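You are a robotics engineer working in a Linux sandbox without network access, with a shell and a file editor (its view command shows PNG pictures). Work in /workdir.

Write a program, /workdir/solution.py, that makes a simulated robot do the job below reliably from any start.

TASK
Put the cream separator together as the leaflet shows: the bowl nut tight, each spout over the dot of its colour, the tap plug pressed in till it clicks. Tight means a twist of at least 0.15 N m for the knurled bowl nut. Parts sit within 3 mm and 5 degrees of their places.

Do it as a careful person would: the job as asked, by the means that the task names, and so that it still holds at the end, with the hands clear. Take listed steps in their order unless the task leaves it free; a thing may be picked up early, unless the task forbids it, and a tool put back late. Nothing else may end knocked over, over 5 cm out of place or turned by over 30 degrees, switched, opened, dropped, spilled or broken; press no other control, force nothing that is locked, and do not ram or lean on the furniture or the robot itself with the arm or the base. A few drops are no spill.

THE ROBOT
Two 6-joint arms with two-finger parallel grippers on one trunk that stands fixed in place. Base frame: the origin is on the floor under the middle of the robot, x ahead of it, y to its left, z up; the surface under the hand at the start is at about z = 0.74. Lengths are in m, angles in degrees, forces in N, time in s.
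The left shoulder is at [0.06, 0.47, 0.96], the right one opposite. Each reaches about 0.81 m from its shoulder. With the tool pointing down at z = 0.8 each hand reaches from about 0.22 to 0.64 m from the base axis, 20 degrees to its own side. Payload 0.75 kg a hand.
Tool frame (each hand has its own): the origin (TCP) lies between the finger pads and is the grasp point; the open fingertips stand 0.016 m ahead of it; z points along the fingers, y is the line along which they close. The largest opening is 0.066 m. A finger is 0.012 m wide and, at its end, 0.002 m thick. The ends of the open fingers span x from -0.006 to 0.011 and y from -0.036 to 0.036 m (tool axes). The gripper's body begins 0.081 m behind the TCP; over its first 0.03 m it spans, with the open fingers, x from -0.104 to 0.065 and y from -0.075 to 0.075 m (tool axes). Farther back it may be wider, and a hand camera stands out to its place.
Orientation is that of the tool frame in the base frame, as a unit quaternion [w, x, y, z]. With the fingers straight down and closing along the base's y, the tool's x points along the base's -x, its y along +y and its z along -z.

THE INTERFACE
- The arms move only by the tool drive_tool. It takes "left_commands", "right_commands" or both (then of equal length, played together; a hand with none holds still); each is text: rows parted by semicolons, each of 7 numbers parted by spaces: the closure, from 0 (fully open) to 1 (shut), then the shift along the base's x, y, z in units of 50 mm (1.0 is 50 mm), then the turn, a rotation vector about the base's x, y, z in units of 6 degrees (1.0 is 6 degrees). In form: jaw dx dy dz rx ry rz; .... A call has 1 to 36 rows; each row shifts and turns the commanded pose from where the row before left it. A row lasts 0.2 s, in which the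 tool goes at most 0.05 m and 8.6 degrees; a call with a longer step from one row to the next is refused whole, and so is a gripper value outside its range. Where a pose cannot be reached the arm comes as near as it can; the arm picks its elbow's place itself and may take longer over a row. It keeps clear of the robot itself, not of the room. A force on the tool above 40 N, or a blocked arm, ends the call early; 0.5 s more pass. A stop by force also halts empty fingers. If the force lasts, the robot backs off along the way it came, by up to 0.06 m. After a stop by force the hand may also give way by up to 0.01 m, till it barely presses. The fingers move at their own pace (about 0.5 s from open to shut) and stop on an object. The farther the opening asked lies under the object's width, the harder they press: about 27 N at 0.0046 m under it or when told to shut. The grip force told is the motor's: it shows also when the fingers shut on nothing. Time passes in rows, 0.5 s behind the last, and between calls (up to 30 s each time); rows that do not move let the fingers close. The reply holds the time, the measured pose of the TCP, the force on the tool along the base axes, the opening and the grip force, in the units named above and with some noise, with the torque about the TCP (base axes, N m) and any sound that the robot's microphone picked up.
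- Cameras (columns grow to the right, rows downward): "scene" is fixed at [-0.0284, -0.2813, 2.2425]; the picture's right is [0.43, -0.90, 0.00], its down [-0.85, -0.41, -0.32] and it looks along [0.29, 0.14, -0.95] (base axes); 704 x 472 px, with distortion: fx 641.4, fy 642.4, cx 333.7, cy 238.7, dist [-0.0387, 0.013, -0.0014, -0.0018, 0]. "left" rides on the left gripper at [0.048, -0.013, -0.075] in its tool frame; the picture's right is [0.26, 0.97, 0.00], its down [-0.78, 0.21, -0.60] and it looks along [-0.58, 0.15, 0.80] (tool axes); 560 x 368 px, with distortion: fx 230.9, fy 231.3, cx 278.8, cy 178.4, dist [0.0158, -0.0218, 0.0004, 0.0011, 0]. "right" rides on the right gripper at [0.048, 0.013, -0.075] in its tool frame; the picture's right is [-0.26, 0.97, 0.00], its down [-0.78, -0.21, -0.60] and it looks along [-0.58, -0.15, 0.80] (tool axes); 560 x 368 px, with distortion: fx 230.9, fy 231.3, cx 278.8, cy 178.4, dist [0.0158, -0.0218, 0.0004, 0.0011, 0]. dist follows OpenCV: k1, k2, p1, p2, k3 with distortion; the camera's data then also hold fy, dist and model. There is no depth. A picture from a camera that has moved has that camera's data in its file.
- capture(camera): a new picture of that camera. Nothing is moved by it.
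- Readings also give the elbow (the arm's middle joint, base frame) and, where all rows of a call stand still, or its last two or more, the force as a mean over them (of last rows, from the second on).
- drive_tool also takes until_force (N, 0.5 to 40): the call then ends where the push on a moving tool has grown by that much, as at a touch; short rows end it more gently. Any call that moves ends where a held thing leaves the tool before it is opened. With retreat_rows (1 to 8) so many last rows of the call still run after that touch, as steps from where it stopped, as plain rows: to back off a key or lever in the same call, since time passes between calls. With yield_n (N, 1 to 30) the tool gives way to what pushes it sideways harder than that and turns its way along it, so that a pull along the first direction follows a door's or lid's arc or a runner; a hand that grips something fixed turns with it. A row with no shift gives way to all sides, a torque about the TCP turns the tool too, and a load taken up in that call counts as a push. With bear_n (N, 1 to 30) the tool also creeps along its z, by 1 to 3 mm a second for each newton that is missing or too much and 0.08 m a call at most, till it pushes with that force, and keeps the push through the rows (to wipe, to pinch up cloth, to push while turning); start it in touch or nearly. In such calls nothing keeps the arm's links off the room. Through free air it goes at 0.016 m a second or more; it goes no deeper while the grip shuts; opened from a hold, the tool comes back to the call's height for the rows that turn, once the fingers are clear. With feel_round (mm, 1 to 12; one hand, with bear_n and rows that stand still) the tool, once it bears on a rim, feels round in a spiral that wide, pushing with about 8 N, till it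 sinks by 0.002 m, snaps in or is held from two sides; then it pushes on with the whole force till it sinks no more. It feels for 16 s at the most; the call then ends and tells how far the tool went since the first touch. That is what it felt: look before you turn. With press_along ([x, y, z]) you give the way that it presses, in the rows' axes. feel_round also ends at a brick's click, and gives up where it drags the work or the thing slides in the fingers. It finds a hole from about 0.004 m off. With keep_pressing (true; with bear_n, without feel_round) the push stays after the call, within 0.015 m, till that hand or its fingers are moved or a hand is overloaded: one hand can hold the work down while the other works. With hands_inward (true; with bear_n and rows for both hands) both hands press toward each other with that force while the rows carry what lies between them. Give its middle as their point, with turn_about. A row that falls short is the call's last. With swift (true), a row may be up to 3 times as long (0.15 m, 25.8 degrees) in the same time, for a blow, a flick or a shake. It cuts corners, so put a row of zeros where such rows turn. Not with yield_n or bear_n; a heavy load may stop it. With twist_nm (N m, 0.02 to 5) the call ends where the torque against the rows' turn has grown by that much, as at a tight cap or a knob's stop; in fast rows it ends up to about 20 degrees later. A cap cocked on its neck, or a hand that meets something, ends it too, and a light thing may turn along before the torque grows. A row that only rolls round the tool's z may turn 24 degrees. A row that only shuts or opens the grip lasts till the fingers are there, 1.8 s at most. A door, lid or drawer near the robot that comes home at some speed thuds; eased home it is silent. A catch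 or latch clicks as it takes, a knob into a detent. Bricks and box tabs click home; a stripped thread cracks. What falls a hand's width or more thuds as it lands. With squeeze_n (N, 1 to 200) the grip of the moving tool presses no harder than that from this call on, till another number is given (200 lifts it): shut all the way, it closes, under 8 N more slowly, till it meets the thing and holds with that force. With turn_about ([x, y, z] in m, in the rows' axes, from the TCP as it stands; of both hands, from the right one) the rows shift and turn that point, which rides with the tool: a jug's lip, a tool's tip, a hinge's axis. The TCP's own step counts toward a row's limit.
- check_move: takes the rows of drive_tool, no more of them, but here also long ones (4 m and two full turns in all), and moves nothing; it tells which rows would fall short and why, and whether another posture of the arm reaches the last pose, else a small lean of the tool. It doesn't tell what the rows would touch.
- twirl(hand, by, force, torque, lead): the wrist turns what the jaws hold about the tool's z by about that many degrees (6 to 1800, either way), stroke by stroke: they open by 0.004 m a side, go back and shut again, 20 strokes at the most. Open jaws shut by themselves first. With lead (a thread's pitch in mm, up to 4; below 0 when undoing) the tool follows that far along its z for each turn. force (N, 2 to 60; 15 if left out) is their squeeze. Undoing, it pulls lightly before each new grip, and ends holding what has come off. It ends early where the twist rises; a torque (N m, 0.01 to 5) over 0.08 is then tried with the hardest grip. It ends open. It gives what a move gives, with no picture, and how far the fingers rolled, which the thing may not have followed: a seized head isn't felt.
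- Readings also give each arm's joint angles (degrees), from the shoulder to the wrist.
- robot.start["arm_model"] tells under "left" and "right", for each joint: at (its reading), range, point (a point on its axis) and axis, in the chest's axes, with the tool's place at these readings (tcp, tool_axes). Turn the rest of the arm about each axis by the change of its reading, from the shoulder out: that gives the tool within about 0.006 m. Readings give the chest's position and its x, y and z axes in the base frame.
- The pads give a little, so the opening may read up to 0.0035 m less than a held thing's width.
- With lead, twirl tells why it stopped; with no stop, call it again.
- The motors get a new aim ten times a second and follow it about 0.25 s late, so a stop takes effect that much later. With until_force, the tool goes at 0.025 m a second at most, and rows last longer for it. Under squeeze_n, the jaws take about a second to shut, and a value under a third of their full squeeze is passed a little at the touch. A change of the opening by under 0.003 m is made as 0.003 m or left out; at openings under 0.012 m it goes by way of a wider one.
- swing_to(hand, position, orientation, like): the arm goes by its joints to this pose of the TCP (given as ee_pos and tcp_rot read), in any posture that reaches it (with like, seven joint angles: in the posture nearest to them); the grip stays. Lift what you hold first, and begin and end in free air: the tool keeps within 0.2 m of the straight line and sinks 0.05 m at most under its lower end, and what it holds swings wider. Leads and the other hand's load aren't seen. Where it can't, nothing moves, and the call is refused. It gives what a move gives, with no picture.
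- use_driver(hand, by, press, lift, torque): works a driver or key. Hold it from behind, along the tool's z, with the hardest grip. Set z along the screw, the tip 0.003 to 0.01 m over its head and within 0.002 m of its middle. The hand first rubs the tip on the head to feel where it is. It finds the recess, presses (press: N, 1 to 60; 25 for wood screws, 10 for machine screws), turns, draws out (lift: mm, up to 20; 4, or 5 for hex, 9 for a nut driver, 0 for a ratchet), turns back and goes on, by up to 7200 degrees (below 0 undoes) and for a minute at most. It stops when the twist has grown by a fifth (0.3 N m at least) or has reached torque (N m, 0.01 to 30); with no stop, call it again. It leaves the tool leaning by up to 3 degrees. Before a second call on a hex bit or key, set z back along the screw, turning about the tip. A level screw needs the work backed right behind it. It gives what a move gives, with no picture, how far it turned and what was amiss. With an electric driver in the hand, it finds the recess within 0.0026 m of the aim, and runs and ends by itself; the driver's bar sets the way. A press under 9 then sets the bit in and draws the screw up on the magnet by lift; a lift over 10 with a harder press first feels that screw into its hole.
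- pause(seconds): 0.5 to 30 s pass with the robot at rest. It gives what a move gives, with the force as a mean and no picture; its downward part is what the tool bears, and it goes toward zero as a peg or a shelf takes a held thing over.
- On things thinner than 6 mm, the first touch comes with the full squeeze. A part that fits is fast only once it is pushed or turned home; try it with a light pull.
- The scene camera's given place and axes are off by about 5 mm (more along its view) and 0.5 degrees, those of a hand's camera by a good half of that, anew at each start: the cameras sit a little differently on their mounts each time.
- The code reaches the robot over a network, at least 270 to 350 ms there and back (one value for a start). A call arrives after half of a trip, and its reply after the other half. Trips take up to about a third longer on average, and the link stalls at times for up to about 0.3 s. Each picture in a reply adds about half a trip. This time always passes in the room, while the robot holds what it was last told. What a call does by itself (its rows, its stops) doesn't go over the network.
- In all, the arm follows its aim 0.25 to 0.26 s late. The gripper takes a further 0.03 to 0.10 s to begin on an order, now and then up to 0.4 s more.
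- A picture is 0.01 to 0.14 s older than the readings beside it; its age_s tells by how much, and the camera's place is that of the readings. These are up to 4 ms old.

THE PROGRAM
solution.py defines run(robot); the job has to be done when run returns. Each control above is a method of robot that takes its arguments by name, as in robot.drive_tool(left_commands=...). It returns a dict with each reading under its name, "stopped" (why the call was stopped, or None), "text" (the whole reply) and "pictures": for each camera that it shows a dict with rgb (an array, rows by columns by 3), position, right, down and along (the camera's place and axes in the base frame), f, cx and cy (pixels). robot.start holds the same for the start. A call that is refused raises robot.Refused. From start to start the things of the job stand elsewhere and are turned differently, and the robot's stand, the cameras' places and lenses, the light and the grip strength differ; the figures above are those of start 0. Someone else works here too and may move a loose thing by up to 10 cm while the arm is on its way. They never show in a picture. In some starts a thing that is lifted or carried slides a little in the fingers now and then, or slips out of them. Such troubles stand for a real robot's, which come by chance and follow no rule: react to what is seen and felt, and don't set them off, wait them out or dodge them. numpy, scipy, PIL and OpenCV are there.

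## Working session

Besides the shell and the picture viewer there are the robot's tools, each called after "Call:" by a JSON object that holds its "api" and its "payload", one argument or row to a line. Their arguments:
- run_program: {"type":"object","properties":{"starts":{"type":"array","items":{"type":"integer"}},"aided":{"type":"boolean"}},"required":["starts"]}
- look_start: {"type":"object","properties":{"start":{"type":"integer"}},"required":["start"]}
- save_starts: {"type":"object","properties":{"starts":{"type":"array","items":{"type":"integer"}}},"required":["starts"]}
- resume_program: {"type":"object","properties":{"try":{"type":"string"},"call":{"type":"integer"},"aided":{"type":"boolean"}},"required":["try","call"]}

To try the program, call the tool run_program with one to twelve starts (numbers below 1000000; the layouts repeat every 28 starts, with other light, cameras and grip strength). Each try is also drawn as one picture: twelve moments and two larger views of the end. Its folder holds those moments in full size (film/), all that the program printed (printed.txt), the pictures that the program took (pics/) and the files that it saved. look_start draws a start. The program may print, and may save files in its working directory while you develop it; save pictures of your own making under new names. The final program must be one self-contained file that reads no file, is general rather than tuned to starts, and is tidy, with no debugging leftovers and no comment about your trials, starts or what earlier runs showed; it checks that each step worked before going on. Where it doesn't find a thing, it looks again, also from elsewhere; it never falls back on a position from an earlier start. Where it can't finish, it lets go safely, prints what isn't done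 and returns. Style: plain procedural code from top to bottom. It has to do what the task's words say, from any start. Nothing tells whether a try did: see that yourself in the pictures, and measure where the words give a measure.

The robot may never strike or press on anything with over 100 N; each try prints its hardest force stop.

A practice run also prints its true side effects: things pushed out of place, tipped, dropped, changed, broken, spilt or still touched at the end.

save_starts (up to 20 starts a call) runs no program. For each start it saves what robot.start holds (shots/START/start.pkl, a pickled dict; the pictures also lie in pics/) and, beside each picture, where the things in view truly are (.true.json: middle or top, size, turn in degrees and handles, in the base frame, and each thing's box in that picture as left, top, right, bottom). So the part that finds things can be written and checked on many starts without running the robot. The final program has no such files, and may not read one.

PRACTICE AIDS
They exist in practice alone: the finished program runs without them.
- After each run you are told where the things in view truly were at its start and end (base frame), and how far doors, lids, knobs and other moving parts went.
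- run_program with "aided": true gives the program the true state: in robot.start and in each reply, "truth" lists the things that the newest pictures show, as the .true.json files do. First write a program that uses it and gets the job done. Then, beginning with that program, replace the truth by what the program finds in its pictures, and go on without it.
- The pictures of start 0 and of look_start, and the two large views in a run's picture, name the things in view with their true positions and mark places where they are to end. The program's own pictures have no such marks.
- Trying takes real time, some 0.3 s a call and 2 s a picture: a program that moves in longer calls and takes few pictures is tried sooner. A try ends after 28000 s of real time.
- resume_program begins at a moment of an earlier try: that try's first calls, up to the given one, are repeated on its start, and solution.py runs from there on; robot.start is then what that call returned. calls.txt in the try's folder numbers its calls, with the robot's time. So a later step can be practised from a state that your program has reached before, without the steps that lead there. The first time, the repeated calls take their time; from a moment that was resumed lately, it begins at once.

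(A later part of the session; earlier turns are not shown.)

```bash
cd /workdir; cat src/j_watch.py src/k_handle.py
```

```text
# ---------------------------------------------------------------- watching the machine

# What a part goes onto; how high over the table its foot is when it is home, when it clears the machine,
# when it begins to fit and when it is let go; and how far off centre it may then be. All in mm.
Seat = collections.namedtuple('Seat', 'onto home clear entry release slack')
SEATS = {'base': Seat('stand', 88, 126, 112, 90.5, 2.5), 'ring': Seat('base', 92.8, 187, 99, 97, 1.2),
         **{name: Seat('base', 98 + 4 * index, 187, 151, 110 + 4 * index, 3) for index, name in enumerate(DISCS)},
         'top disc': Seat('base', 122, 187, 151, 130, 3), 'hood': Seat('base', 97.8, 187, 128, 100.5, 2.5),
         'nut': Seat('base', 173, 189, 175, 172.5, 1.2), 'blue spout': Seat('stand', 89, 190, 97, 93.5, 2.5),
         'yellow spout': Seat('blue spout', 139, 190, 147, 143, 2.5), 'chamber': Seat('yellow spout', 173, 194, 181, 177, 2.5),
         'float': Seat('chamber', 184, 230, 190, 187, 1.8), 'tank': Seat('chamber', 211, 234, 219, 215, 2.5),
         'plug': Seat('tank', 223, 305, 237, 226.5, 2.5)}
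CUPS = ['blue spout', 'yellow spout', 'chamber', 'tank']


def seat_of(name, height=None):
    """A part's pose when it is home, or straight above that. The cups have play and are kept toward the spindle."""
    stand, seat = pose_of('stand'), SEATS[name]
    below = pose_of(seat.onto)[:3, 3]
    rise = (seat.home if height is None else height) - (SEATS[seat.onto].home if seat.onto in SEATS else 0)
    inward = np.clip(stand[:2, 3] - below[:2], -0.4 * MM, 0.4 * MM) * (name in CUPS)
    yaw = np.arctan2(DOTS[name][1], DOTS[name][0]) if name in DOTS else 0
    return frame(below + np.r_[inward, rise * MM], stand[:3, :3] @ about_z(yaw))


def misfit(name):
    """How far a part is from home: sideways and upward in mm, tilted and turned in degrees."""
    T = invert(seat_of(name)) @ pose_of(name)
    turned = np.arctan2(T[1, 0], T[0, 0]) if name in DOTS else 0
    return np.array([np.hypot(*T[:2, 3]) / MM, T[2, 3] / MM, np.arccos(min(T[2, 2], 1)) / DEG, turned / DEG])


def mounted(name):
    return known(name) and THINGS[name]['parent'] == 'stand'


def tower():
    """The stand and those parts on it that may still show."""
    parts = [name for name in SEATS if mounted(name)]
    cups = [name for name in parts if SEATS[name].onto not in ('stand', 'base') or name in DOTS]
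    return ['stand'] + (cups if len(cups) > 1 else [name for name in parts if name == 'base' or name in parts[-2:]])


def shown_edges(view, name, T):
    """The edge points of a thing at the pose T that a view would show, in the thing's own frame."""
    seen = invert(camera_pose(view)) @ T
    points = visible_edges(view, THINGS[name]['kind'], seen, 8.0)[0]
    return points[uncovered(view, name, carry(seen, points))]


def pipe_merit(view, name, T=None):
    points = shown_edges(view, name, pose_of(name) if T is None else T)
    return np.log((np.hypot(points[:, 0], points[:, 1]) > 0.08).sum() + 2) + 0.5 * np.log(len(points) + 5)


def seat_merit(view, name):
    """How much a view shows of a part's seat, of the machine below it and of the spouts' pipes."""
    below = sum(len(shown_edges(view, part, pose_of(part))) for part in tower() if part != name)
    pipes = sum(pipe_merit(view, spout) for spout in DOTS if mounted(spout))
    pipes += 2 * pipe_merit(view, name, seat_of(name, SEATS[name].entry)) if name in DOTS else 0
    return np.log(len(shown_edges(view, name, seat_of(name))) + 5) + 0.6 * np.log(below + 20) + 0.2 * pipes


def take_post(hand, middle, size, merit, busy=()):
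    """Sends a hand where its view of a place has most merit, clear of the other hand and its poses of work."""
    other = other_hand(hand)
    busy_joints = [ARMS[other]['q']] + [q for q in (readings_for(other, T) for T in busy) if q is not None]
    ahead = np.arctan2(*(middle - shoulder(hand))[1::-1])
    target = carry(camera_mount(hand), (0.17 + size) * np.array([0, -0.24, 0.97]))
    posts = [tool_pose(hand)] if ARMS[hand]['jaw'] == 0 else []
    stays, ARMS[hand]['jaw'], choices = len(posts), 0.0, []
    for azimuth, tilt in itertools.product(np.array([0, -25, 25, -55, 55]) * DEG, np.array([42, 26, 10]) * DEG):
        R = leaning(ahead + azimuth, tilt)
        posts.append(frame(middle - R @ target, R))
    for index, T in enumerate(posts):
        q = readings_for(hand, T)
        if posture_cost(q) < np.inf and arm_room(hand, [q])[0] > 0.02 and arms_apart(hand, [q], busy_joints)[0] > 0.026:
            view = blank_view(hand, q)
            view['other_hand'] = (busy[0] if busy else tool_pose(other)), view['other_hand'][1]
            choices.append((merit(view) - 0.15 * posture_cost(q) + 0.35 * (index < stays), index))
    for _, index in sorted(choices, reverse=True):
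        if index < stays:
            return
        if arch(hand, readings_for(hand, posts[index]))[1] < 6 * MM:
            note('post', hand, index, len(choices))  #dbg
            return travel(hand, posts[index])
    note('no post', hand)  #dbg
    park(hand)


def face_seat(hand, name, busy=()):
    size = max(footprint(name)[1], footprint(SEATS[name].onto)[1])
    take_post(hand, seat_of(name)[:3, 3] + 0.02 * UP, size, lambda view: seat_merit(view, name), busy)


def loosen(name, spread, pivot=None):
    """Allows for a thing having shifted by so much, and turned about a point, since it was last seen."""
    thing = THINGS[name]
    steps = np.eye(6) if pivot is None else step_twists(np.eye(3), pivot - thing['T'][:3, 3])
    STATE['P'][np.ix_(thing['slot'], thing['slot'])] += steps * np.square(spread) @ steps.T


def loosen_turn(name, angle, pivot):
    """Allows for a held thing having swung about a line through a point, along its own axis."""
    thing = THINGS[name]
    step = step_twists(np.eye(3), pivot - thing['T'][:3, 3])[:, 3:] @ thing['T'][:3, 2] * angle
    STATE['P'][np.ix_(thing['slot'], thing['slot'])] += np.outer(step, step)


def loosen_cups():
    """Whatever touches the cups may slide them within their play and spin them."""
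    for level, name in enumerate(filter(mounted, CUPS), 1):
        loosen(name, spread_of(0.45 * np.sqrt(level), 0.1, 0.1, 3 if name in DOTS else 0))


def hunt(view, name, pivot, least=0.45, shift=3, tip=4):
    """Fits a thing that may have shifted and tipped about a point by more than a single fit would find."""
    thing, start = THINGS[name], THINGS[name]['T']
    steps = step_twists(np.eye(3), pivot - start[:3, 3]) * np.repeat([shift * MM, tip * DEG], 3)
    loosen(name, np.repeat([1.2 * MM, 1.5 * DEG], 3), pivot)
    best = -np.inf, start
    for index, guess in enumerate(np.random.default_rng(0).normal(size=(60, 6)) @ steps.T):
        thing['T'] = nudged(start, guess) if index % 3 == 2 or 0 < index < 20 else nudged(best[1], 0.5 * guess * (index > 0))
        fit = fit_pose(view, name)
        if fit is not None and fit['shown'] > 0.2:
            T = thing['T'] @ invert(fit['prior']) @ fit['T']
            strayed = np.linalg.norm(np.linalg.solve(steps, difference(T, start)))
            best = max(best, (fit['quality'] - 0.015 * strayed, T), key=lambda trial: trial[0])
    thing['T'] = best[1] if best[0] > least - 0.03 else start
    loosen(name, np.repeat([2 * MM, 2 * DEG], 3), pivot)
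    return track(view, name, least, 1)


def view_machine(hand, skip=None):
    """Takes a picture and measures in it what shows of the machine."""
    view = photograph(hand)
    fits = [track(view, name) for name in tower() if name != skip]
    view['fits'] = [f and round(float(f['quality']), 2) for f in fits]  #dbg
    return view


def watch(hand, name):
    """Measures a part against the machine in one picture."""
    before = misfit(name)  #dbg
    view = view_machine(hand, name)
    fit = fit_pose(view, name)
    if fit and fit['count'] > 100 and fit['quality'] < 0.4:
        fit = hunt(view, name, THINGS[name]['T'][:3, 3], 0.5, 5)
        note('watch hunts', fit and fit['quality'])  #dbg
    else:
        fit = accept(view, name, fit, 0.4)
    note('watch', hand[0], name, fit and fit['quality'], view['fits'], before, misfit(name))  #dbg


# ---------------------------------------------------------------- taking and setting down

def adopt(name, parent):
    believe(name, invert(pose_of(parent)) @ pose_of(name), np.zeros(6), parent)


def holds(hand, grip):
    return 0.3 * grip.width < ARMS[hand]['width'] / MM < grip.width + 3


def sight(hand, name):
    """Measures how the part lies in the hand, and what shows of the machine behind it."""
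    thing, view = THINGS[name], photograph(hand)
    pad = pad_point(thing['grip'])
    before = thing['T']  #dbg
    demand(holds(hand, thing['grip']), 'it has slipped out')
    loosen(name, np.r_[np.full(3, 0.7 * MM), np.full(3, 1 * DEG)], pad)
    fit = fit_pose(view, name)
    if fit is not None and fit['quality'] > 0.9 * thing['clarity'] and fit['surprise'] < 20:
        fit = accept(view, name, fit, 0.45)
    else:
        fit = hunt(view, name, pad)
    demand(fit, 'it does not show in the hand')
    thing['clarity'] = fit['quality']
    fits = [track(view, other) for other in tower()]
    note('sight', name, fit['quality'], 'moved', difference(thing['T'], before) / np.repeat([MM, DEG], 3), [f and round(float(f['quality']), 2) for f in fits], 'w', ARMS[hand]['width'] / MM)  #dbg


def missing():
    return [name for name in SEATS if name in THINGS and THINGS[name]['lost']]


def track_lying_plug(view):
    """Measures the plug as it rests on the table or the plate, whichever way round it fits better."""
    centre, axis, trials = footprint('plug')[0], pose_of('plug')[:3, 2], []
    for yaw in np.arctan2(axis[1], axis[0]) + np.array([0, np.pi]):
        T = lying_plug(centre, yaw)
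        for _ in range(2):
            believe('plug', T, loose_spread('plug', 4))
            fit = fit_pose(view, 'plug')
            if fit:
                step = STATE['P'] @ predict(view, 'plug')[1].T @ fit['pull']
                T = nudged(T, step[THINGS['plug']['slot']])
                T = lying_plug(carry(T, 41 * MM * UP), np.arctan2(T[1, 2], T[0, 2]))
        trials.append((fit['quality'] - 0.05 * len(trials) if fit else 0, T))
    note('plug ways', [round(float(t[0]), 2) for t in trials])  #dbg
    believe('plug', max(trials, key=lambda trial: trial[0])[1], loose_spread('plug', 3))
    return track(view, 'plug', 0.36)


def look_at(hand, name):
    """Measures a part that is about to be gripped, or finds it gone."""
    view = photograph(hand)
    track_neighbours(view, name)
    loosen(name, loose_spread(THINGS[name]['kind'], 2))
    before = pose_of(name)  #dbg
    fit = track_lying_plug(view) if name == 'plug' and not mounted(name) else track(view, name)
    note('take look', name, fit and fit['quality'], difference(pose_of(name), before) / np.repeat([MM, DEG], 3))  #dbg
    THINGS[name]['lost'] = not fit
    demand(not missing(), 'a part is no longer where it was')


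def draw_out(hand, rise):
    """Moves what the hand holds sideways, where something overhangs it."""
    T, balls, best = shifted(tool_pose(hand), 6 * MM * UP), moving_balls(hand), (-np.inf, None)
    for slide in [np.zeros(3)] + [size * way[:3, 0] for size in (0.03, 0.06) for way in TURNS[::2]]:
        parts = np.linspace(0.2, 1, 5)[:, None]
        poses = [shifted(T, shift) for shift in np.r_[parts * slide, slide + parts * rise * UP]]
        if all(within_limits(readings_for(hand, pose)) for pose in poses):
            merit = np.minimum(gaps(poses, balls), 4 * MM).sum() - 0.08 * np.linalg.norm(slide)
            best = max(best, (merit, slide), key=lambda choice: choice[0])
    if np.any(best[1]):
        note('draw out', best[1] / MM)  #dbg
        glide(hand, T, 0.006)
        glide(hand, shifted(T, best[1]), 0.006)


def take(name, plan):
    """Looks at a part from near by, grips it and lifts it."""
    hand, grip, thing = plan['hand'], plan['grip'], THINGS[name]
    pad, T = pad_point(grip), pose_of(name) @ plan['pick']
    loose = not mounted(name)
    rise = 0.05 if loose else (SEATS[name].clear - SEATS[name].home) * MM
    ARMS[hand]['jaw'] = 1 - grip.opening * MM / OPENING
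    make_way(hand, [backed(T, 0.055), T, shifted(T, rise * UP)])
    travel(hand, backed(T, 0.055))
    look_at(hand, name)
    glide(hand, backed(pose_of(name) @ plan['pick'], 0.025))
    look_at(hand, name)
    T = pose_of(name) @ plan['pick']
    settle(hand, backed(T, 0.025), pad, 2.5 * MM, 4 * MM)
    glide(hand, T, 0.008)
    settle(hand, T, pad, 1.3 * MM, 1.3 * MM)
    amiss = carry(T, pad) - carry(tool_pose(hand), pad)  #dbg
    set_jaw(hand, 0)
    note('closed', amiss / MM, 'after', (carry(T, pad) - carry(tool_pose(hand), pad)) / MM, 'width', ARMS[hand]['width'] / MM, ARMS[hand]['squeeze'])  #dbg
    thing.update(grip=grip, clarity=np.inf, origin=pose_of(name) if loose else thing['origin'])
    adopt(name, hand)
    demand(holds(hand, grip), 'the grip missed it')
    gripped = carry(plan['pick'], pad)
    place = carry(thing['T'], gripped) * [1, 0, 1]
    if name == 'plug':
        axis = thing['T'][:3, 2]
        swing = np.cross(axis, [0, -np.sign(axis[1]), 0])
        thing['T'][:3, :3] = turn(swing / (np.linalg.norm(swing) + 1e-9) * np.arcsin(abs(axis[1]))) @ thing['T'][:3, :3]
    thing['T'][:3, 3] = place - thing['T'][:3, :3] @ gripped
    if name in DOTS:
        loosen_turn(name, 4 * DEG, pad)
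        loosen_turn(name, 3 * DEG, thing['T'][:3, 3])
    if name == 'plug' and loose:
        draw_out(hand, rise)
    glide(hand, shifted(tool_pose(hand), rise * UP), 0.01)


def tool_for(name, goal, place):
    """The tool's pose that brings the held part to a goal, about as planned."""
    in_hand = THINGS[name]['T']
    M = place[:3, :3] @ in_hand[:3, :3]
    yaw = 0 if name in DOTS else np.arctan2(M[1, 0] - M[0, 1], M[0, 0] + M[1, 1])
    return goal @ frame(R=about_z(yaw)) @ invert(in_hand)


def sink(hand, T):
    """Goes down slowly to a pose, making up for any sideways error first."""
    level = shifted(T, (tool_pose(hand)[2, 3] - T[2, 3]) * UP)
    move(hand, line(hand, level)[-1:] + line(hand, T, 0.004, level), free=False)


def way_off(T, grip):
    return shifted(T, 0.045 * UP) if grip.radius else backed(T, 0.05)


def let_go(name, parent):
    hand, grip = THINGS[name]['parent'], THINGS[name]['grip']
    adopt(name, parent)
    set_jaw(hand, grip.release * MM)
    glide(hand, way_off(tool_pose(hand), grip), 0.01)


def put(name, plan):
    """Brings the held part over the machine and lowers it. Where it meets an edge, it goes up and is aimed afresh."""
    hand, grip, seat = plan['hand'], plan['grip'], SEATS[name]
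    watcher = other_hand(hand)
    over = lambda height: tool_for(name, seat_of(name, height), plan['place'])
    sight(hand, name)
    make_way(hand, [over(seat.clear + 6)])
    travel(hand, over(seat.clear + 6))
    sight(hand, name)
    busy = [over(height) for height in np.linspace(seat.release, seat.clear, 5)] + [way_off(over(seat.release), grip)]
    face_seat(watcher, name, busy)
    watch(watcher, name)
    if seat.clear - seat.entry > 25:
        glide(hand, over(seat.clear))
    if name in DOTS:
        glide(hand, over(seat.entry + 12))
        seek_pipe([watcher], name)
        face_seat(watcher, name, busy)
    first = max(seat.entry - 4, seat.release)
    for attempt in range(10):
        glide(hand, over(seat.entry + 4), 0.008)
        if attempt % 3 == 0:
            sight(hand, name)
        watch(watcher, name)
        for height in np.linspace(first, seat.release, int(np.ceil((first - seat.release) / 12)) + 1):
            sink(hand, over(height))
            note('down to', height - seat.home, difference(pose_of(name), seat_of(name))[:3] / MM, STATE['reply'][hand + '_contact_force'])  #dbg
            if misfit(name)[1] + seat.home > height + 2.5:
                break
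        demand(holds(hand, grip), 'it has slipped out')
        loosen(name, np.r_[np.full(3, 0.4 * MM), np.full(3, 0.7 * DEG)], pad_point(grip))
        watch(watcher, name)
        off, above, tilt, turned = misfit(name)
        if above + seat.home < seat.release + 2.5 and off < seat.slack and tilt < 3 and abs(turned) < 2 + attempt:
            return
    raise RuntimeError('it does not go in')


def set_down(name, goal, place):
    """Sets the held part down on the table."""
    hand = THINGS[name]['parent']
    over = lambda height: tool_for(name, shifted(goal, height * UP), place)
    make_way(hand, [over(0.05), over(0)])
    travel(hand, over(0.05))
    track_neighbours(photograph(hand))
    glide(hand, over(8 * MM))
    sink(hand, over(0))
    relax(hand)
    let_go(name, None)
    believe(name, goal, loose_spread(THINGS[name]['kind'], 3))


def put_back(name):
    """Takes the held part up and back to where it came from."""
    thing = THINGS[name]
    hand, off = thing['parent'], pose_of(name)[:3, 3] - seat_of(name, SEATS[name].clear + 6)[:3, 3]
    if np.hypot(*off[:2]) < 0.03 and off[2] < 0:
        glide(hand, shifted(tool_pose(hand), -off[2] * UP), 0.008)
    places = [way @ invert(thing['T']) for way in (TURNS[:1] if name in DOTS else TURNS)]
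    costs = visit_costs(hand, [name], [thing['origin'] @ place for place in places], 0.05, thing['grip'].release * MM)
    set_down(name, thing['origin'], places[costs.argmin()])


def foreseen(name, plan, *arguments):
    """Makes a plan for a part as things will stand when all that goes before it is home."""
    earlier = list(SEATS)[:list(SEATS).index(name)]
    waiting = {other: THINGS[other]['T'] for other in earlier if known(other) and not mounted(other)}
    for other in waiting:
        THINGS[other]['T'] = seat_of(other)
    holds = plan(name, *arguments)
    for other, T in waiting.items():
        THINGS[other]['T'] = T
    return holds


def homing(name):
    """The holds that can bring a part home."""
    seat = SEATS[name]
    return placing(name, all_holds(THINGS[name]['kind']), seat_of(name, seat.release), (seat.clear - seat.release) * MM)


def free_spots(name):
    """Empty places on the table, first those that both hands reach best."""
    spots = table_grid(0.02).reshape(-1, 3)
    spots = spots[(np.abs(spots - pose_of('stand')[:3, 3] - [0.03, 0, 0]) < [0.19, 0.4, 1]).all(1)]
    radius = 0.055 if name == 'plug' else 0.125 if name in DOTS else footprint(name)[1] + 0.02
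    angles = np.arange(16) * np.pi / 8
    probes = np.concatenate([np.c_[r * np.cos(angles), r * np.sin(angles), np.full(16, z), np.zeros(16)]
                             for r in (0.1 * radius, 0.55 * radius, radius) for z in (0.006, 0.03, 0.06)])
    spots = spots[gaps([frame(spot) for spot in spots], probes, [name]) > 5.5 * MM]
    chosen = []
    for spot in sorted(spots, key=lambda spot: max(np.linalg.norm(spot - shoulder(hand)) for hand in SIDE)):
        if all(np.linalg.norm(spot - other) > 0.055 for other in chosen):
            chosen.append(spot)
    return chosen


def plan_relay(name, homeward, limit):
    """A move to a place on the table from which a part goes home more easily, if there is one."""
    kind, best = THINGS[name]['kind'], None
    goals = [THINGS[name]['origin']] if kind in RACK_LEVEL and 'origin' in THINGS[name] else []
    for spot, yaw in itertools.product(free_spots(name), np.arange(6) * np.pi / 3 if name == 'plug' or name in DOTS else [0]):
        goals.append(lying_plug(spot, yaw) if name == 'plug' else frame(spot, about_z(yaw)))
    picks = picking(name, all_holds(kind), pose_of(name))
    for goal in goals if picks else ():
        onward = foreseen(name, picking, homeward, goal, limit - picks[0]['cost'] / 2 - 0.5)
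        moves = onward and placing(name, picks, goal, 0.05, 2 * (limit - onward[0]['cost']))
        if moves:
            best, limit = dict(moves[0], goal=goal), onward[0]['cost'] + moves[0]['cost'] / 2
            best['onward'] = onward[0]['cost'], onward[0]['hand'][0], onward[0]['tilt']  #dbg
    return best


def move_aside(name, plan):
    take(name, plan)
    THINGS[name]['origin'] = plan['goal']
    sight(plan['hand'], name)
    set_down(name, plan['goal'], plan['place'])


def bring_within_reach(name):
    """Moves a part to another place on the table if it is hard to bring home from where it lies."""
    homeward = foreseen(name, homing)
    direct = min((hold['cost'] for hold in foreseen(name, picking, homeward, pose_of(name))), default=np.inf)
    plan = homeward and direct > homeward[0]['cost'] + 4 and plan_relay(name, homeward, direct - 1)
    if plan:
        note('relay', name, plan['hand'], plan['tilt'], plan['grip'].height, plan['cost'], plan['onward'], plan['goal'][:3, 3] / MM)  #dbg
        move_aside(name, plan)
```

```bash
cd /workdir; cat src/l_check.py src/m_nut.py src/n_job.py src/z_run.py
```

```text
# ---------------------------------------------------------------- checking and setting right

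FORK = 0.04
FINGERTIP = FINGER_EDGE[2] * [1, 0, 1]


def is_home(name):
    """Whether a part sits in its place. Till it is pressed, the plug stands loosely in the tap."""
    off, above, tilt, _ = misfit(name)
    limits = {'ring': (2.3, 1.4, 2.3), 'float': (2.8, 4, 5), 'plug': (4, 6, 18)}.get(name, (2.8, 2, 3))
    return mounted(name) and (np.abs([off, above, tilt]) < limits).all()


def inspect(name, hands=('left', 'right')):
    """Measures a part that has been let go on the machine, from both sides where there is any doubt; is it home?"""
    below = pose_of(SEATS[name].onto)
    T = frame(below[:3, 3], turn(np.cross(pose_of('stand')[:3, 2], below[:3, 2]))) @ frame(-below[:3, 3]) @ seat_of(name)
    believe(name, invert(pose_of('stand')) @ T, spread_of(1.5, 1.5, 4 if name == 'plug' else 1.5, 4 if name in DOTS else 0), 'stand')
    loosen_cups()
    seen = False
    for hand in hands:
        face_seat(hand, name)
        view = view_machine(hand, name)
        fit = name in DOTS and fit_pipe(view, name, 0.55) or track(view, name, 0.55) or hunt(view, name, THINGS[name]['T'][:3, 3], 0.45, 4, 6)
        seen = seen or fit is not None
        note('inspect', hand[0], name, fit and fit['quality'], view['fits'], misfit(name))  #dbg
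        if seen and is_home(name):
            break
    THINGS[name]['lost'] = not seen
    return is_home(name)


def fit_pipe(view, name, least=0.4):
    """Measures a spout with its turn, helped by its colour where it has swung far; None if the pipe does not show."""
    thing, start = THINGS[name], THINGS[name]['T']
    loosen_turn(name, 3 * DEG, start[:3, 3])
    swung, sureness = pipe_yaw(view, name, pose_of(name), 100)
    for yaw in [swung, 0] if sureness > 0.55 else [0]:
        thing['T'] = start @ frame(R=about_z(yaw))
        fit = fit_pose(view, name)
        note('pipe', view['hand'][0], name, yaw / DEG, float(sureness), fit and (round(float(fit['quality']), 2), len(fit['outlying']), round(float(fit['outlying'].sum()), 1)))  #dbg
        if fit and len(fit['outlying']) > 14 and fit['outlying'].mean() > 0.5 and accept(view, name, fit, least):
            note('turned', name, misfit(name))  #dbg
            return fit


def see_pipe(hand, name):
    return fit_pipe(view_machine(hand, name), name)


def seek_pipe(hands, name):
    """Measures a spout's turn from where the hands are, else from wherever its pipe shows best."""
    for hand, reach in itertools.product(hands, (None, 0.03, 0.11)):
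        if reach:
            take_post(hand, carry(pose_of(name), [0.06, 0, 0.03]), reach, lambda view: pipe_merit(view, name))
        if pipe_merit(blank_view(hand, ARMS[hand]['q'], ARMS[hand]['width']), name) > 4.7 and see_pipe(hand, name):
            return True
    return False


def measure_spout(name):
    """How many degrees a spout is off its dot. It is looked at first from the side that it points to."""
    demand(seek_pipe(sorted(SIDE, key=lambda hand: -SIDE[hand] * DOTS[name][1]), name), 'the pipe of the %s does not show' % name)
    return misfit(name)[3]


def orbit(hand, axis, grip, start, end, drop=0.0, pace=8 * DEG, **options):
    """Leads a grip round an upright axis from one angle to another."""
    parts = eased(int(abs(end - start) / pace) + 2)
    path = [readings_for(hand, axis @ frame(-part * drop * UP, about_z(start + part * (end - start))) @ grip) for part in parts]
    demand(all(q is not None for q in path), 'the arm cannot reach there')
    return follow(hand, path, **options)


def turn_spout(name, goal):
    """Straddles a spout's pipe with open fingers and pushes it with one of them toward an angle from its dot."""
    axis, turned, best = seat_of(name), misfit(name)[3] * DEG, (np.inf,)
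    for hand, tilt, aside, step in itertools.product(SIDE, range(0, 81, 10), np.array([0, -25, 25]) * DEG, (40 * DEG, 15 * DEG)):
        R = leaning(np.pi + aside, tilt * DEG)
        fork = frame(carry(SHAPES[name][1]['place'], 0.104 * UP) - R @ [PAD_X, 0, 8 * MM], R)
        play = np.sign(turned) * (FORK / 2 * np.cos(aside) - 9 * MM * abs(np.sin(aside)) - 7 * MM) / 0.11
        end = turned - np.clip(turned - goal, -step, step)
        poses = [axis @ frame(R=about_z(yaw)) @ fork for yaw in np.linspace(turned, end - play, 3)]
        cost = visit_costs(hand, [name], poses, 0.005, FORK).max() + abs(aside) / (15 * DEG) + abs(end - goal) / (10 * DEG)
        best = min(best, (cost, hand, fork, end, play), key=lambda choice: choice[0])
    demand(best[0] < np.inf, 'no hand reaches the pipe of the ' + name)
    _, hand, fork, end, play = best
    T = axis @ frame(R=about_z(turned)) @ fork
    note('turn spout', name, hand, turned / DEG, end / DEG, play / DEG, best[0])  #dbg
    ARMS[hand]['jaw'] = 1 - FORK / OPENING
    make_way(hand, [backed(T, 0.045), T, axis @ frame(R=about_z(end - play)) @ fork])
    travel(hand, backed(T, 0.045))
    see_pipe(hand, name)
    axis, turned = seat_of(name), misfit(name)[3] * DEG
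    glide(hand, axis @ frame(R=about_z(turned)) @ fork, 0.008)
    start, stop = turned, end - play
    for _ in range(3):
        reply = orbit(hand, axis, fork, start, stop, 0, 2 * DEG, free=False)
        demand(not reply['stopped'], reply['stopped'])
        THINGS[name]['T'] = THINGS[name]['T'] @ frame(R=about_z(end - misfit(name)[3] * DEG))
        loosen_cups()
        short = end - misfit(name)[3] * DEG if see_pipe(hand, name) else 0
        if not 1.5 * DEG < -short * np.sign(play) < 8 * DEG:
            break
        start, stop = stop, stop + short
    orbit(hand, axis, fork, stop, stop + 0.7 * play, 0, 2 * DEG, free=False)
    glide(hand, backed(tool_pose(hand), 0.045), 0.01)


def set_spouts():
    """Turns the spouts that are on the machine over their dots. The lower one takes the upper one along."""
    for attempt in range(8):
        turns = {name: measure_spout(name) for name in DOTS if mounted(name)}
        astray = [name for name in turns if abs(turns[name]) > 3.4 + 0.1 * attempt]
        if not astray:
            return
        apart = turns['blue spout'] - list(turns.values())[-1]
        turn_spout(astray[0], apart / 2 * DEG if abs(apart) < 4 and 'blue spout' in astray else 0)
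        demand(inspect(list(filter(mounted, CUPS))[-1]), 'a cup has jumped out of its seat')
    raise RuntimeError('a spout stays off its dot')


def clicked():
    return 'snap' in STATE['heard'] or 'click' in STATE['heard']


def press_plug():
    """Presses on the plug's head with shut fingertips, harder by steps, till it clicks."""
    head, best = lambda: carry(pose_of('plug'), 0.082 * UP), (np.inf,)
    demand(inspect('plug'), 'the plug does not stand in the tap')
    if clicked():
        return
    for hand, tilt, aside in itertools.product(SIDE, range(10, 61, 10), np.array([0, -20, 20]) * DEG):
        R = leaning(np.arctan2(*(head() - shoulder(hand))[1::-1]) + aside, tilt * DEG)
        cost = visit_costs(hand, ['plug'], [frame(head() - R @ FINGERTIP, R)], 0.03, 0)[0] + (tilt / 40) ** 2 + abs(aside) / (20 * DEG)
        best = min(best, (cost, hand, R), key=lambda choice: choice[0])
    demand(best[0] < np.inf, 'no hand reaches the plug')
    _, hand, R = best
    over = lambda height: frame(head() + height * UP - R @ FINGERTIP, R)
    note('press with', hand, best[0], float(np.arccos(-R[2, 2]) / DEG))  #dbg
    ARMS[hand]['jaw'] = 1.0
    make_way(hand, [over(0.03), over(0)])
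    travel(hand, over(0.03))
    view_machine(hand)
    glide(hand, over(6 * MM), 0.008)
    settle(hand, over(6 * MM), FINGERTIP, 2 * MM, 3 * MM)
    sink(hand, over(0))
    q, point, lean = ARMS[hand]['q'], head(), (seat_of('plug')[:3, 3] - head()) * [1, 1, 0]
    for force in range(5, 42, 4):
        reply = press(hand, q, point, force, lean * (force > 5))
        note('press', force, (carry(tool_pose(hand), FINGERTIP) - point) / MM, reply[hand + '_contact_force'], reply['stopped'], STATE['heard'])  #dbg
        if reply['stopped'] or clicked():
            break
    relax(hand)
    glide(hand, shifted(tool_pose(hand), 0.03 * UP), 0.008)
    demand(clicked(), 'the plug does not click')
    demand(inspect('tank'), 'a cup has jumped out of its seat')


# ---------------------------------------------------------------- the nut

PITCH = 1.5 * MM
TWIST = 0.3
BOWL_GRIP = Grip(0, 43, 12, 66, 55, 66, (-85, -75, -65, -55, 55, 65, 75))
NUT_GRIP = Grip(0, 9.5, 11, 42, 28.4, 42, range(-50, 51, 10))


def nut_gap():
    """How far the nut still is over the hood."""
    return (invert(pose_of('hood')) @ pose_of('nut'))[2, 3] - SHAPES['hood'][0]['outline'][-1, 1]


def plan_strokes():
    """Grips for one hand to hold the bowl still and for the other to turn the nut far at a go."""
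    best = {'merit': -np.inf}
    bowl, nut = pose_of('hood'), pose_of('hood') @ frame(68 * MM * UP)
    holds = [way @ grip_pose(BOWL_GRIP, tilt) for tilt in BOWL_GRIP.tilts for way in TURNS]
    for hand in SIDE:
        hold_costs = visit_costs(other_hand(hand), ['hood', 'nut'], [bowl @ hold for hold in holds], 0.01, OPENING)
        able = [index for index in hold_costs.argsort()[:30] if hold_costs[index] < np.inf]
        for tilt in NUT_GRIP.tilts if able else ():
            grips = [way @ grip_pose(NUT_GRIP, tilt) for way in TURNS[::-1]]
            poses = [nut @ grip for grip in grips]
            room = apart(poses, hand_balls(NUT_GRIP.release * MM), [bowl @ holds[index] for index in able], hand_balls(OPENING))
            costs = np.where(room > 0, 2 * np.exp(-np.maximum(room, 0) / (5 * MM)), np.inf) + hold_costs[able]
            costs += visit_costs(hand, ['hood', 'nut'], poses, 0.01, NUT_GRIP.release * MM)[:, None]
            worst = costs
            for steps in range(1, 11):
                worst = np.maximum(worst, np.roll(costs, -steps, 0))
                first, hold = np.unravel_index(worst.argmin(), worst.shape)
                merit = np.log(steps) - 0.3 * worst.min() - abs(tilt - 5) / 80
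                if merit > best['merit']:
                    joints = np.array([readings_for(hand, poses[(first + step) % len(poses)]) for step in range(steps + 1)])
                    if np.abs(np.diff(joints, axis=0)).max() < 40 * DEG:
                        best = {'merit': merit, 'hand': hand, 'grip': grips[first], 'stroke': steps * 15 * DEG, 'hold': holds[able[hold]]}
                        best['tilt'] = tilt, BOWL_GRIP.tilts[able[hold] // 24], round(float(worst.min()), 1)  #dbg
    demand('hand' in best, 'the hands cannot reach it together')
    return best


def straddle_bowl(hand, hold):
    """Lays the fingers on the hood's cone, and returns the arm's posture there."""
    T = pose_of('hood') @ hold
    ARMS[hand]['jaw'] = 0.0
    make_way(hand, [backed(T, 0.06), T])
    travel(hand, backed(T, 0.06))
    watch(hand, 'nut')
    T = pose_of('hood') @ hold
    glide(hand, T, 0.008)
    settle(hand, T, pad_point(BOWL_GRIP), 1 * MM, 1.3 * MM)
    set_jaw(hand, BOWL_GRIP.width * MM)
    return ARMS[hand]['q']


def nut_axis():
    return seat_of('nut', misfit('nut')[1] + SEATS['nut'].home)


def stroke_nut(hand, grip, stroke):
    """Grips the nut, turns it on till the stroke ends or the twist rises, and goes back. Tells whether it rose."""
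    axis, drop = nut_axis(), PITCH * stroke / (2 * np.pi)
    settle(hand, axis @ grip, pad_point(NUT_GRIP), 1.2 * MM, 1.3 * MM)
    set_jaw(hand, 0)
    demand(holds(hand, NUT_GRIP), 'the grip missed it')
    reply = orbit(hand, axis, grip, 0, -stroke, drop, 7 * DEG, free=False, twist_nm=TWIST)
    turned = wrap(difference(tool_pose(hand), axis @ grip)[5] + stroke / 2) - stroke / 2
    note('stroke', turned / DEG, 'gap', nut_gap() / MM, 'torque', reply[hand + '_wrist_torque'][2], 'w', ARMS[hand]['width'] / MM, 'hold', ARMS[other_hand(hand)]['width'] / MM, ARMS[other_hand(hand)]['squeeze'], reply['stopped'], STATE['heard'])  #dbg
    relax(hand)
    set_jaw(hand, NUT_GRIP.release * MM)
    drop = min(-drop * turned / stroke, max(nut_gap(), 0))
    THINGS['nut']['T'] = shifted(THINGS['nut']['T'], -drop * UP)
    loosen('nut', spread_of(0.1, 0.5, 0.1))
    back = orbit(hand, axis, grip, turned, 0, drop)
    demand(not back['stopped'], back['stopped'])
    return bool(reply['stopped'])


def tighten():
    """One hand bears down on the bowl, which would spin, while the other runs the nut down till its twist rises."""
    plan = plan_strokes()
    hand, helper = plan['hand'], other_hand(plan['hand'])
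    note('strokes', hand, plan['tilt'], plan['stroke'] / DEG, plan['merit'])  #dbg
    posture = straddle_bowl(helper, plan['hold'])
    bear = lambda force: press(helper, posture, carry(pose_of('hood'), 0.037 * UP), force, np.zeros(3))
    bear(8)
    ARMS[hand]['jaw'] = 1 - NUT_GRIP.opening * MM / OPENING
    travel(hand, backed(nut_axis() @ plan['grip'], 0.04))
    watch(hand, 'nut')
    glide(hand, nut_axis() @ plan['grip'], 0.008)
    force, stops = 8, 0
    for count in range(int(12 * 2 * np.pi / plan['stroke'])):
        stops = stops + 1 if stroke_nut(hand, plan['grip'], plan['stroke']) else 0
        if count % 3 == 2 or nut_gap() < 1.5 * MM or stops:
            watch(helper, 'nut')
            note(truth_of('nut', 'hood'))  #dbg
        if stops > 1:
            break
        if nut_gap() < 1 * MM and not stops:
            force = min(max(force + 2 * plan['stroke'], 16), 28)
            bear(force)
    glide(hand, backed(tool_pose(hand), 0.045), 0.01)
    watch(hand, 'nut')
    park(hand)
    relax(helper)
    set_jaw(helper, OPENING)
    glide(helper, backed(tool_pose(helper), 0.06), 0.01)
    watch(helper, 'nut')
    demand(nut_gap() < 1 * MM, 'it does not run down')
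    demand(stops > 1, 'its twist does not rise')


# ---------------------------------------------------------------- the job

def find_missing():
    for name in missing():
        demand(search(name), 'the %s is nowhere to be seen' % name)


def fit_part(name):
    """One try at bringing a part home from where it is."""
    if (name not in THINGS or THINGS[name]['parent'] == 'stand') and inspect(name):
        return
    find_missing()
    if not mounted(name):
        bring_within_reach(name)
    plans = picking(name, homing(name), pose_of(name))
    demand(plans, 'no hand can bring it home')
    plan = plans[0]
    note('plan', name, plan['hand'], int(plan['tilt']), plan['cost'])  #dbg
    forget_load(name)
    take(name, plan)
    if name == 'plug':
        STATE['heard'] = ''
    put(name, plan)
    let_go(name, 'stand')
    demand(inspect(name, (other_hand(plan['hand']), plan['hand'])), 'it does not sit right')
    if name == 'hood':
        for inner in filter(mounted, DISCS + ['top disc', 'ring']):
            del THINGS[inner]


def forget_load(name):
    """The float rides in the chamber and the plug in the tank; they are looked for again when those are back."""
    load = {'chamber': 'float', 'tank': 'plug'}.get(name)
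    if load in THINGS and THINGS[load]['parent'] == 'stand':
        del THINGS[load]


def take_off(name):
    """Takes a cup off the machine and back to its place on the table."""
    forget_load(name)
    goal = THINGS[name]['origin']
    plans = placing(name, picking(name, all_holds(name), pose_of(name)), goal, 0.05)
    demand(plans, 'no hand can take off the ' + name)
    note('take off', name, plans[0]['hand'], plans[0]['cost'])  #dbg
    move_aside(name, dict(plans[0], goal=goal))


def mend_stack(fitted):
    """Where a cup has jumped out of its seat, takes off what lies on it and builds up again."""
    cups = [name for name in CUPS if name in fitted]
    on_machine = lambda name: THINGS[name]['parent'] == 'stand'
    if not cups or on_machine(cups[-1]) and inspect(cups[-1]):
        return
    first = next((name for name in cups if not (on_machine(name) and inspect(name))), cups[-1])
    note('MEND from', first)  #dbg
    upper = list(filter(on_machine, CUPS[CUPS.index(first) + 1:]))
    for name in upper:
        inspect(name)
    for name in filter(mounted, reversed(upper)):
        take_off(name)
    for name in fitted[fitted.index(first):]:
        fit_part(name)


def lay_out_plug():
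    """The cups will be in the way later, so a plug that lies badly is moved before they go on."""
    find_missing()
    bring_within_reach('plug')


def draw_back(hand):
    """Opens an empty hand a little and takes it out of any tight place."""
    if arm_room(hand, [ARMS[hand]['q']])[0] < 15 * MM or ARMS[hand]['jaw'] == 1:
        set_jaw(hand, max(ARMS[hand]['width'] + 0.012, 0.02))
        T = tool_pose(hand)
        ways = [line(hand, goal, 0.008) for goal in (backed(T, 0.06), shifted(T, 0.06 * UP))]
        move(hand, max(filter(None, ways), key=lambda way: np.minimum(arm_room(hand, way), 10 * MM).mean(), default=None))


def free_hands():
    """Empties the hands after a try that went wrong."""
    for hand in SIDE:
        relax(hand)
    for hand in sorted(SIDE, key=lambda hand: -tool_pose(hand)[2, 3]):
        name = held_by(hand)
        if name and holds(hand, THINGS[name]['grip']):
            put_back(name)
            continue
        if name:
            over_machine = np.linalg.norm((pose_of(name) - pose_of('stand'))[:2, 3]) < 0.04
            adopt(name, 'stand' if over_machine else None)
            THINGS[name]['lost'] = True
        draw_back(hand)


def persist(step, names, fitted):
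    """Does a step; where that goes wrong, it frees the hands, sees to the parts fitted so far and tries again."""
    for attempt in range(6):
        try:
            if attempt:
                free_hands()
                mend_stack(fitted)
            return step(*names)
        except Exception as error:
            trouble = error
            import traceback; note('TROUBLE', step.__name__, names, str(error), '' if isinstance(error, RuntimeError) else traceback.format_exc()); print(step.__name__, *names, error)  #dbg
            photograph('left'); photograph('right')  #dbg
    raise trouble


def steps():
    """The job in the leaflet's order: what each step is to achieve, the step and its part."""
    for name in SEATS:
        if name == 'blue spout':
            yield 'bring the plug within reach', lay_out_plug, ()
        yield 'fit the ' + name, fit_part, (name,)
        if name == 'nut':
            yield 'tighten the nut', tighten, ()
        if name == 'plug':
            yield 'press in the plug', press_plug, ()
        if name in DOTS or name == 'plug':
            yield 'set the spouts over their dots', set_spouts, ()


def run(robot):
    start_up(robot)
    to_do, fitted = [('find the parts', survey, ())] + list(steps()), []
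    try:
        while to_do:
            _, step, names = to_do[0]
            persist(step, names, fitted)
            fitted += names
            to_do.pop(0)
    except Exception as trouble:
        print('Stopped: %s. Not done: %s.' % (trouble, ', '.join(dict.fromkeys(aim for aim, _, _ in to_do))))
    for clear_away, arguments in (free_hands, ()), (park, ('right',)), (park, ('left',)):
        try:
            clear_away(*arguments)
        except Exception as trouble:
            print('The hands may not be clear: %s.' % trouble)
```

```bash
cd /workdir; cat src/i_survey.py; cat dev/xmain.py dev/mk.sh dev/build.sh dev/n.sh; cat dev/t26.py
```

```text
# ---------------------------------------------------------------- looking round

SURVEY = ((0.27, 0.13, -5), (0.39, 0.13, 0), (0.47, 0.15, 10), (0.5, 0.42, 0), (0.38, 0.42, 0), (0.27, 0.42, -5))
SEARCH_ORDER = ['stand', 'blue spout', 'yellow spout', 'ring', 'top disc', 'tank', 'chamber'] + DISCS + ['hood', 'base', 'float', 'nut', 'holder']


def coverage(view, spots):
    """Which places of a grid over the table lie well within a view."""
    points = carry(invert(camera_pose(view)), spots.reshape(-1, 3))
    shown = np.linalg.norm(points, axis=1) < 0.42
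    shown[shown] = uncovered(view, None, points[shown])
    return cv2.blur(shown.reshape(spots.shape[:2]).astype(np.float32), (3, 3)) ** 3


def search(name, views=()):
    """Looks for a thing from one place after another, each time where most shows of what is still unseen."""
    spots, views = table_grid(0.03, 0.01), list(views)
    chances = np.exp(-(np.linalg.norm(spots - pose_of(name)[:3, 3], axis=-1) / 0.13) ** 2) + 0.02
    for view in views:
        chances *= 1 - 0.8 * coverage(view, spots)
    lookouts = []
    for hand, x, y, azimuth in itertools.product(SIDE, (0.27, 0.38, 0.49, 0.58), (-0.05, 0.1, 0.25, 0.42), (-70, -10, 50)):
        for z in (1.0, 1.12):
            T = frame([x, y * SIDE[hand], z], leaning(azimuth * SIDE[hand] * DEG, 5 * DEG))
            q = readings_for(hand, T)
            if posture_cost(q) < 5 and arm_room(hand, [q])[0] > 0.03:
                lookouts.append((hand, T, coverage(blank_view(hand, q), spots)))
                break
    for _ in range(10):
        hand, T, shown = lookouts.pop(int(np.argmax([(chances * lookout[2]).sum() for lookout in lookouts])))
        make_way(hand, [T])
        ARMS[hand]['jaw'] = 0.0
        travel(hand, T)
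        views.append(photograph(hand))
        track_neighbours(views[-1])
        note('search', name, hand, T[:3, 3] / MM)  #dbg
        if find(views, name, 0.52, True):
            note('found', name, pose_of(name)[:3, 3] / MM)  #dbg
            return True
        chances *= 1 - 0.8 * shown
    return False


def find_dots(views):
    """Turns the stand's frame to where its two coloured dots show."""
    yaws, votes = np.arange(-180, 180, 0.25) * DEG, 0
    patch = np.array([[x, y, 0] for x in range(-9, 10, 2) for y in range(-9, 10, 2) if np.hypot(x, y) < 9.3]) * MM
    for view in witnesses(views, 'stand'):
        let_wander(view['hand'], view['q'])
        fit = fit_pose(view, 'stand')
        for name in DOTS if fit and fit['quality'] > 0.5 else ():
            points = np.concatenate([carry(fit['T'], (DOTS[name] + patch) @ about_z(yaw).T) for yaw in yaws])
            shares = pixel_values(tint_map(view, TINT[name]), project(view, points)).reshape(len(yaws), -1).mean(1)
            middles = carry(fit['T'], [about_z(yaw) @ DOTS[name] for yaw in yaws])
            votes += (shares * uncovered(view, 'stand', middles) * ~blocked('stand', fit['T'], middles)) ** 4
    demand(np.max(votes) > 0.3, 'the dots are nowhere to be seen')
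    note('dots', float(yaws[np.argmax(votes)] / DEG), float(np.max(votes)))  #dbg
    THINGS['stand']['T'] = THINGS['stand']['T'] @ frame(R=about_z(yaws[np.argmax(votes)]))


def find_all(views):
    """Finds first what is plain to see and then, where that leaves room, the rest."""
    for name in SEARCH_ORDER + ['plug']:
        believe(name, frame([0.43, 0, TABLE]), np.zeros(6), kind='disc' if name in DISCS else name)
        THINGS[name]['lost'] = True
    demand(find(views, 'stand', 0.45) or search('stand', views), 'the stand is nowhere to be seen')
    find_leaflet(views)
    for least, name in itertools.product((0.6, 0.5), SEARCH_ORDER):
        if not known(name):
            find(views, name, least)
            note('find', name, least, known(name), pose_of(name)[:3, 3] / MM)  #dbg


def survey():
    """Photographs the whole table with both hands and finds every part."""
    views = []
    for hand in ('right', 'left'):
        park(other_hand(hand))
        for x, y, tilt in SURVEY:
            travel(hand, frame([x, y * SIDE[hand], 1.0], leaning(0, tilt * DEG)))
            views.append(photograph(hand))
    learn_table_colour(views)
    find_all(views)
    for name in SEARCH_ORDER:
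        if not known(name) and name != 'holder':
            demand(search(name, views), 'the %s is nowhere to be seen' % name)
    find_dots(views)
    find_leaflet(views)
    note_rack()
    demand(find_plug(views) or search('plug', views), 'the plug is nowhere to be seen')


def run(robot):
    robot = Counted(robot)
    try:
        if RESUME:
            load_checkpoint(robot, *RESUME)
        else:
            start_up(robot)
            survey()
            checkpoint('survey')
        for name in list(SEATS):
            if name not in PARTS: del SEATS[name]
        todo = list(steps())
        if RESUME and RESUME[1] != 'survey':
            todo = todo[int(RESUME[1].split()[0]) + 1:]
        first = len(list(steps())) - len(todo)
        for index, (aim, step, names) in enumerate(todo, first):
            persist(step, names, [n for _, _, ns in list(steps())[:index] for n in ns])
            note('DONE', aim, truth_of(*TRUTH.get(names[0], names)) if names else '')
            checkpoint('%d %s' % (index, aim))
            save_log()
    except Exception as e:
        import traceback; note('CRASH', traceback.format_exc()); print('CRASH', repr(e))
    try:
        free_hands(); park('right'); park('left')
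    except Exception as e:
        import traceback; note('CRASH', traceback.format_exc()); print('CRASH', repr(e))
    save_log()
TRUTH = {'blue spout': ['skim'], 'yellow spout': ['spout'], 'chamber': ['chamber', 'spout'], 'tank': ['tank', 'spout'], 'plug': ['plug', 'tank'], 'top disc': ['brass']}
#!/bin/bash
# mk.sh "python expr for PARTS" ["RESUME tuple"] : dev build
cd /workdir; (sed '/^def run(robot)/,$d' src/z_run.py; echo "PARTS = $1"; echo "RESUME = ${2:-None}"; cat dev/xmain.py) > tmp/main.py; dev/build.sh tmp/main.py
#!/bin/bash
# dev build: modules + debugging helpers + the given main
cd /workdir; (cat src/a_geometry.py dev/dbg.py; for f in src/[b-y]_*.py; do cat $f; done; cat ${1:-src/z_run.py}) > solution.py; python -m py_compile solution.py
#!/bin/bash
# n.sh RUN [from_call to_call] : notes without the survey
python /workdir/dev/notes.py $1 | grep -v '^[0-9]* find ' | awk -v a=${2:-0} -v b=${3:-99999} '$1=="=="||($1>=a&&$1<=b)' | sed 's/np.float64//g; s/  */ /g; s/\[ /[/g' | cut -c1-${W:-190}
# plans of all parts on logged surveys
exec(open('/workdir/dev/lib.py').read())
for run in sys.argv[2:]:
    L=load_log(run); V=survey_views(L,max(12,len([e for e in L if e[0]=='picture'])-1) if run.startswith('019') else 12); THINGS.clear(); STATE['P']=STATE['P'][:50,:50]; STATE['rack']=[]; STATE['leaflet']=[]; LOG.clear(); learn_table_colour(V[:12])
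    find_all(V); find_dots(V); find_leaflet(V); note_rack(); find_plug(V); pickle.dump(snapshot(),open('/workdir/tmp/snap_%s.pkl'%run.split('start')[1],'wb'))
    print(run,[n for n in THINGS if not known(n)],[e[2] for e in LOG if e[0]=='note' and e[2][:4] in ('dots','leaf','plug')],flush=True)
```

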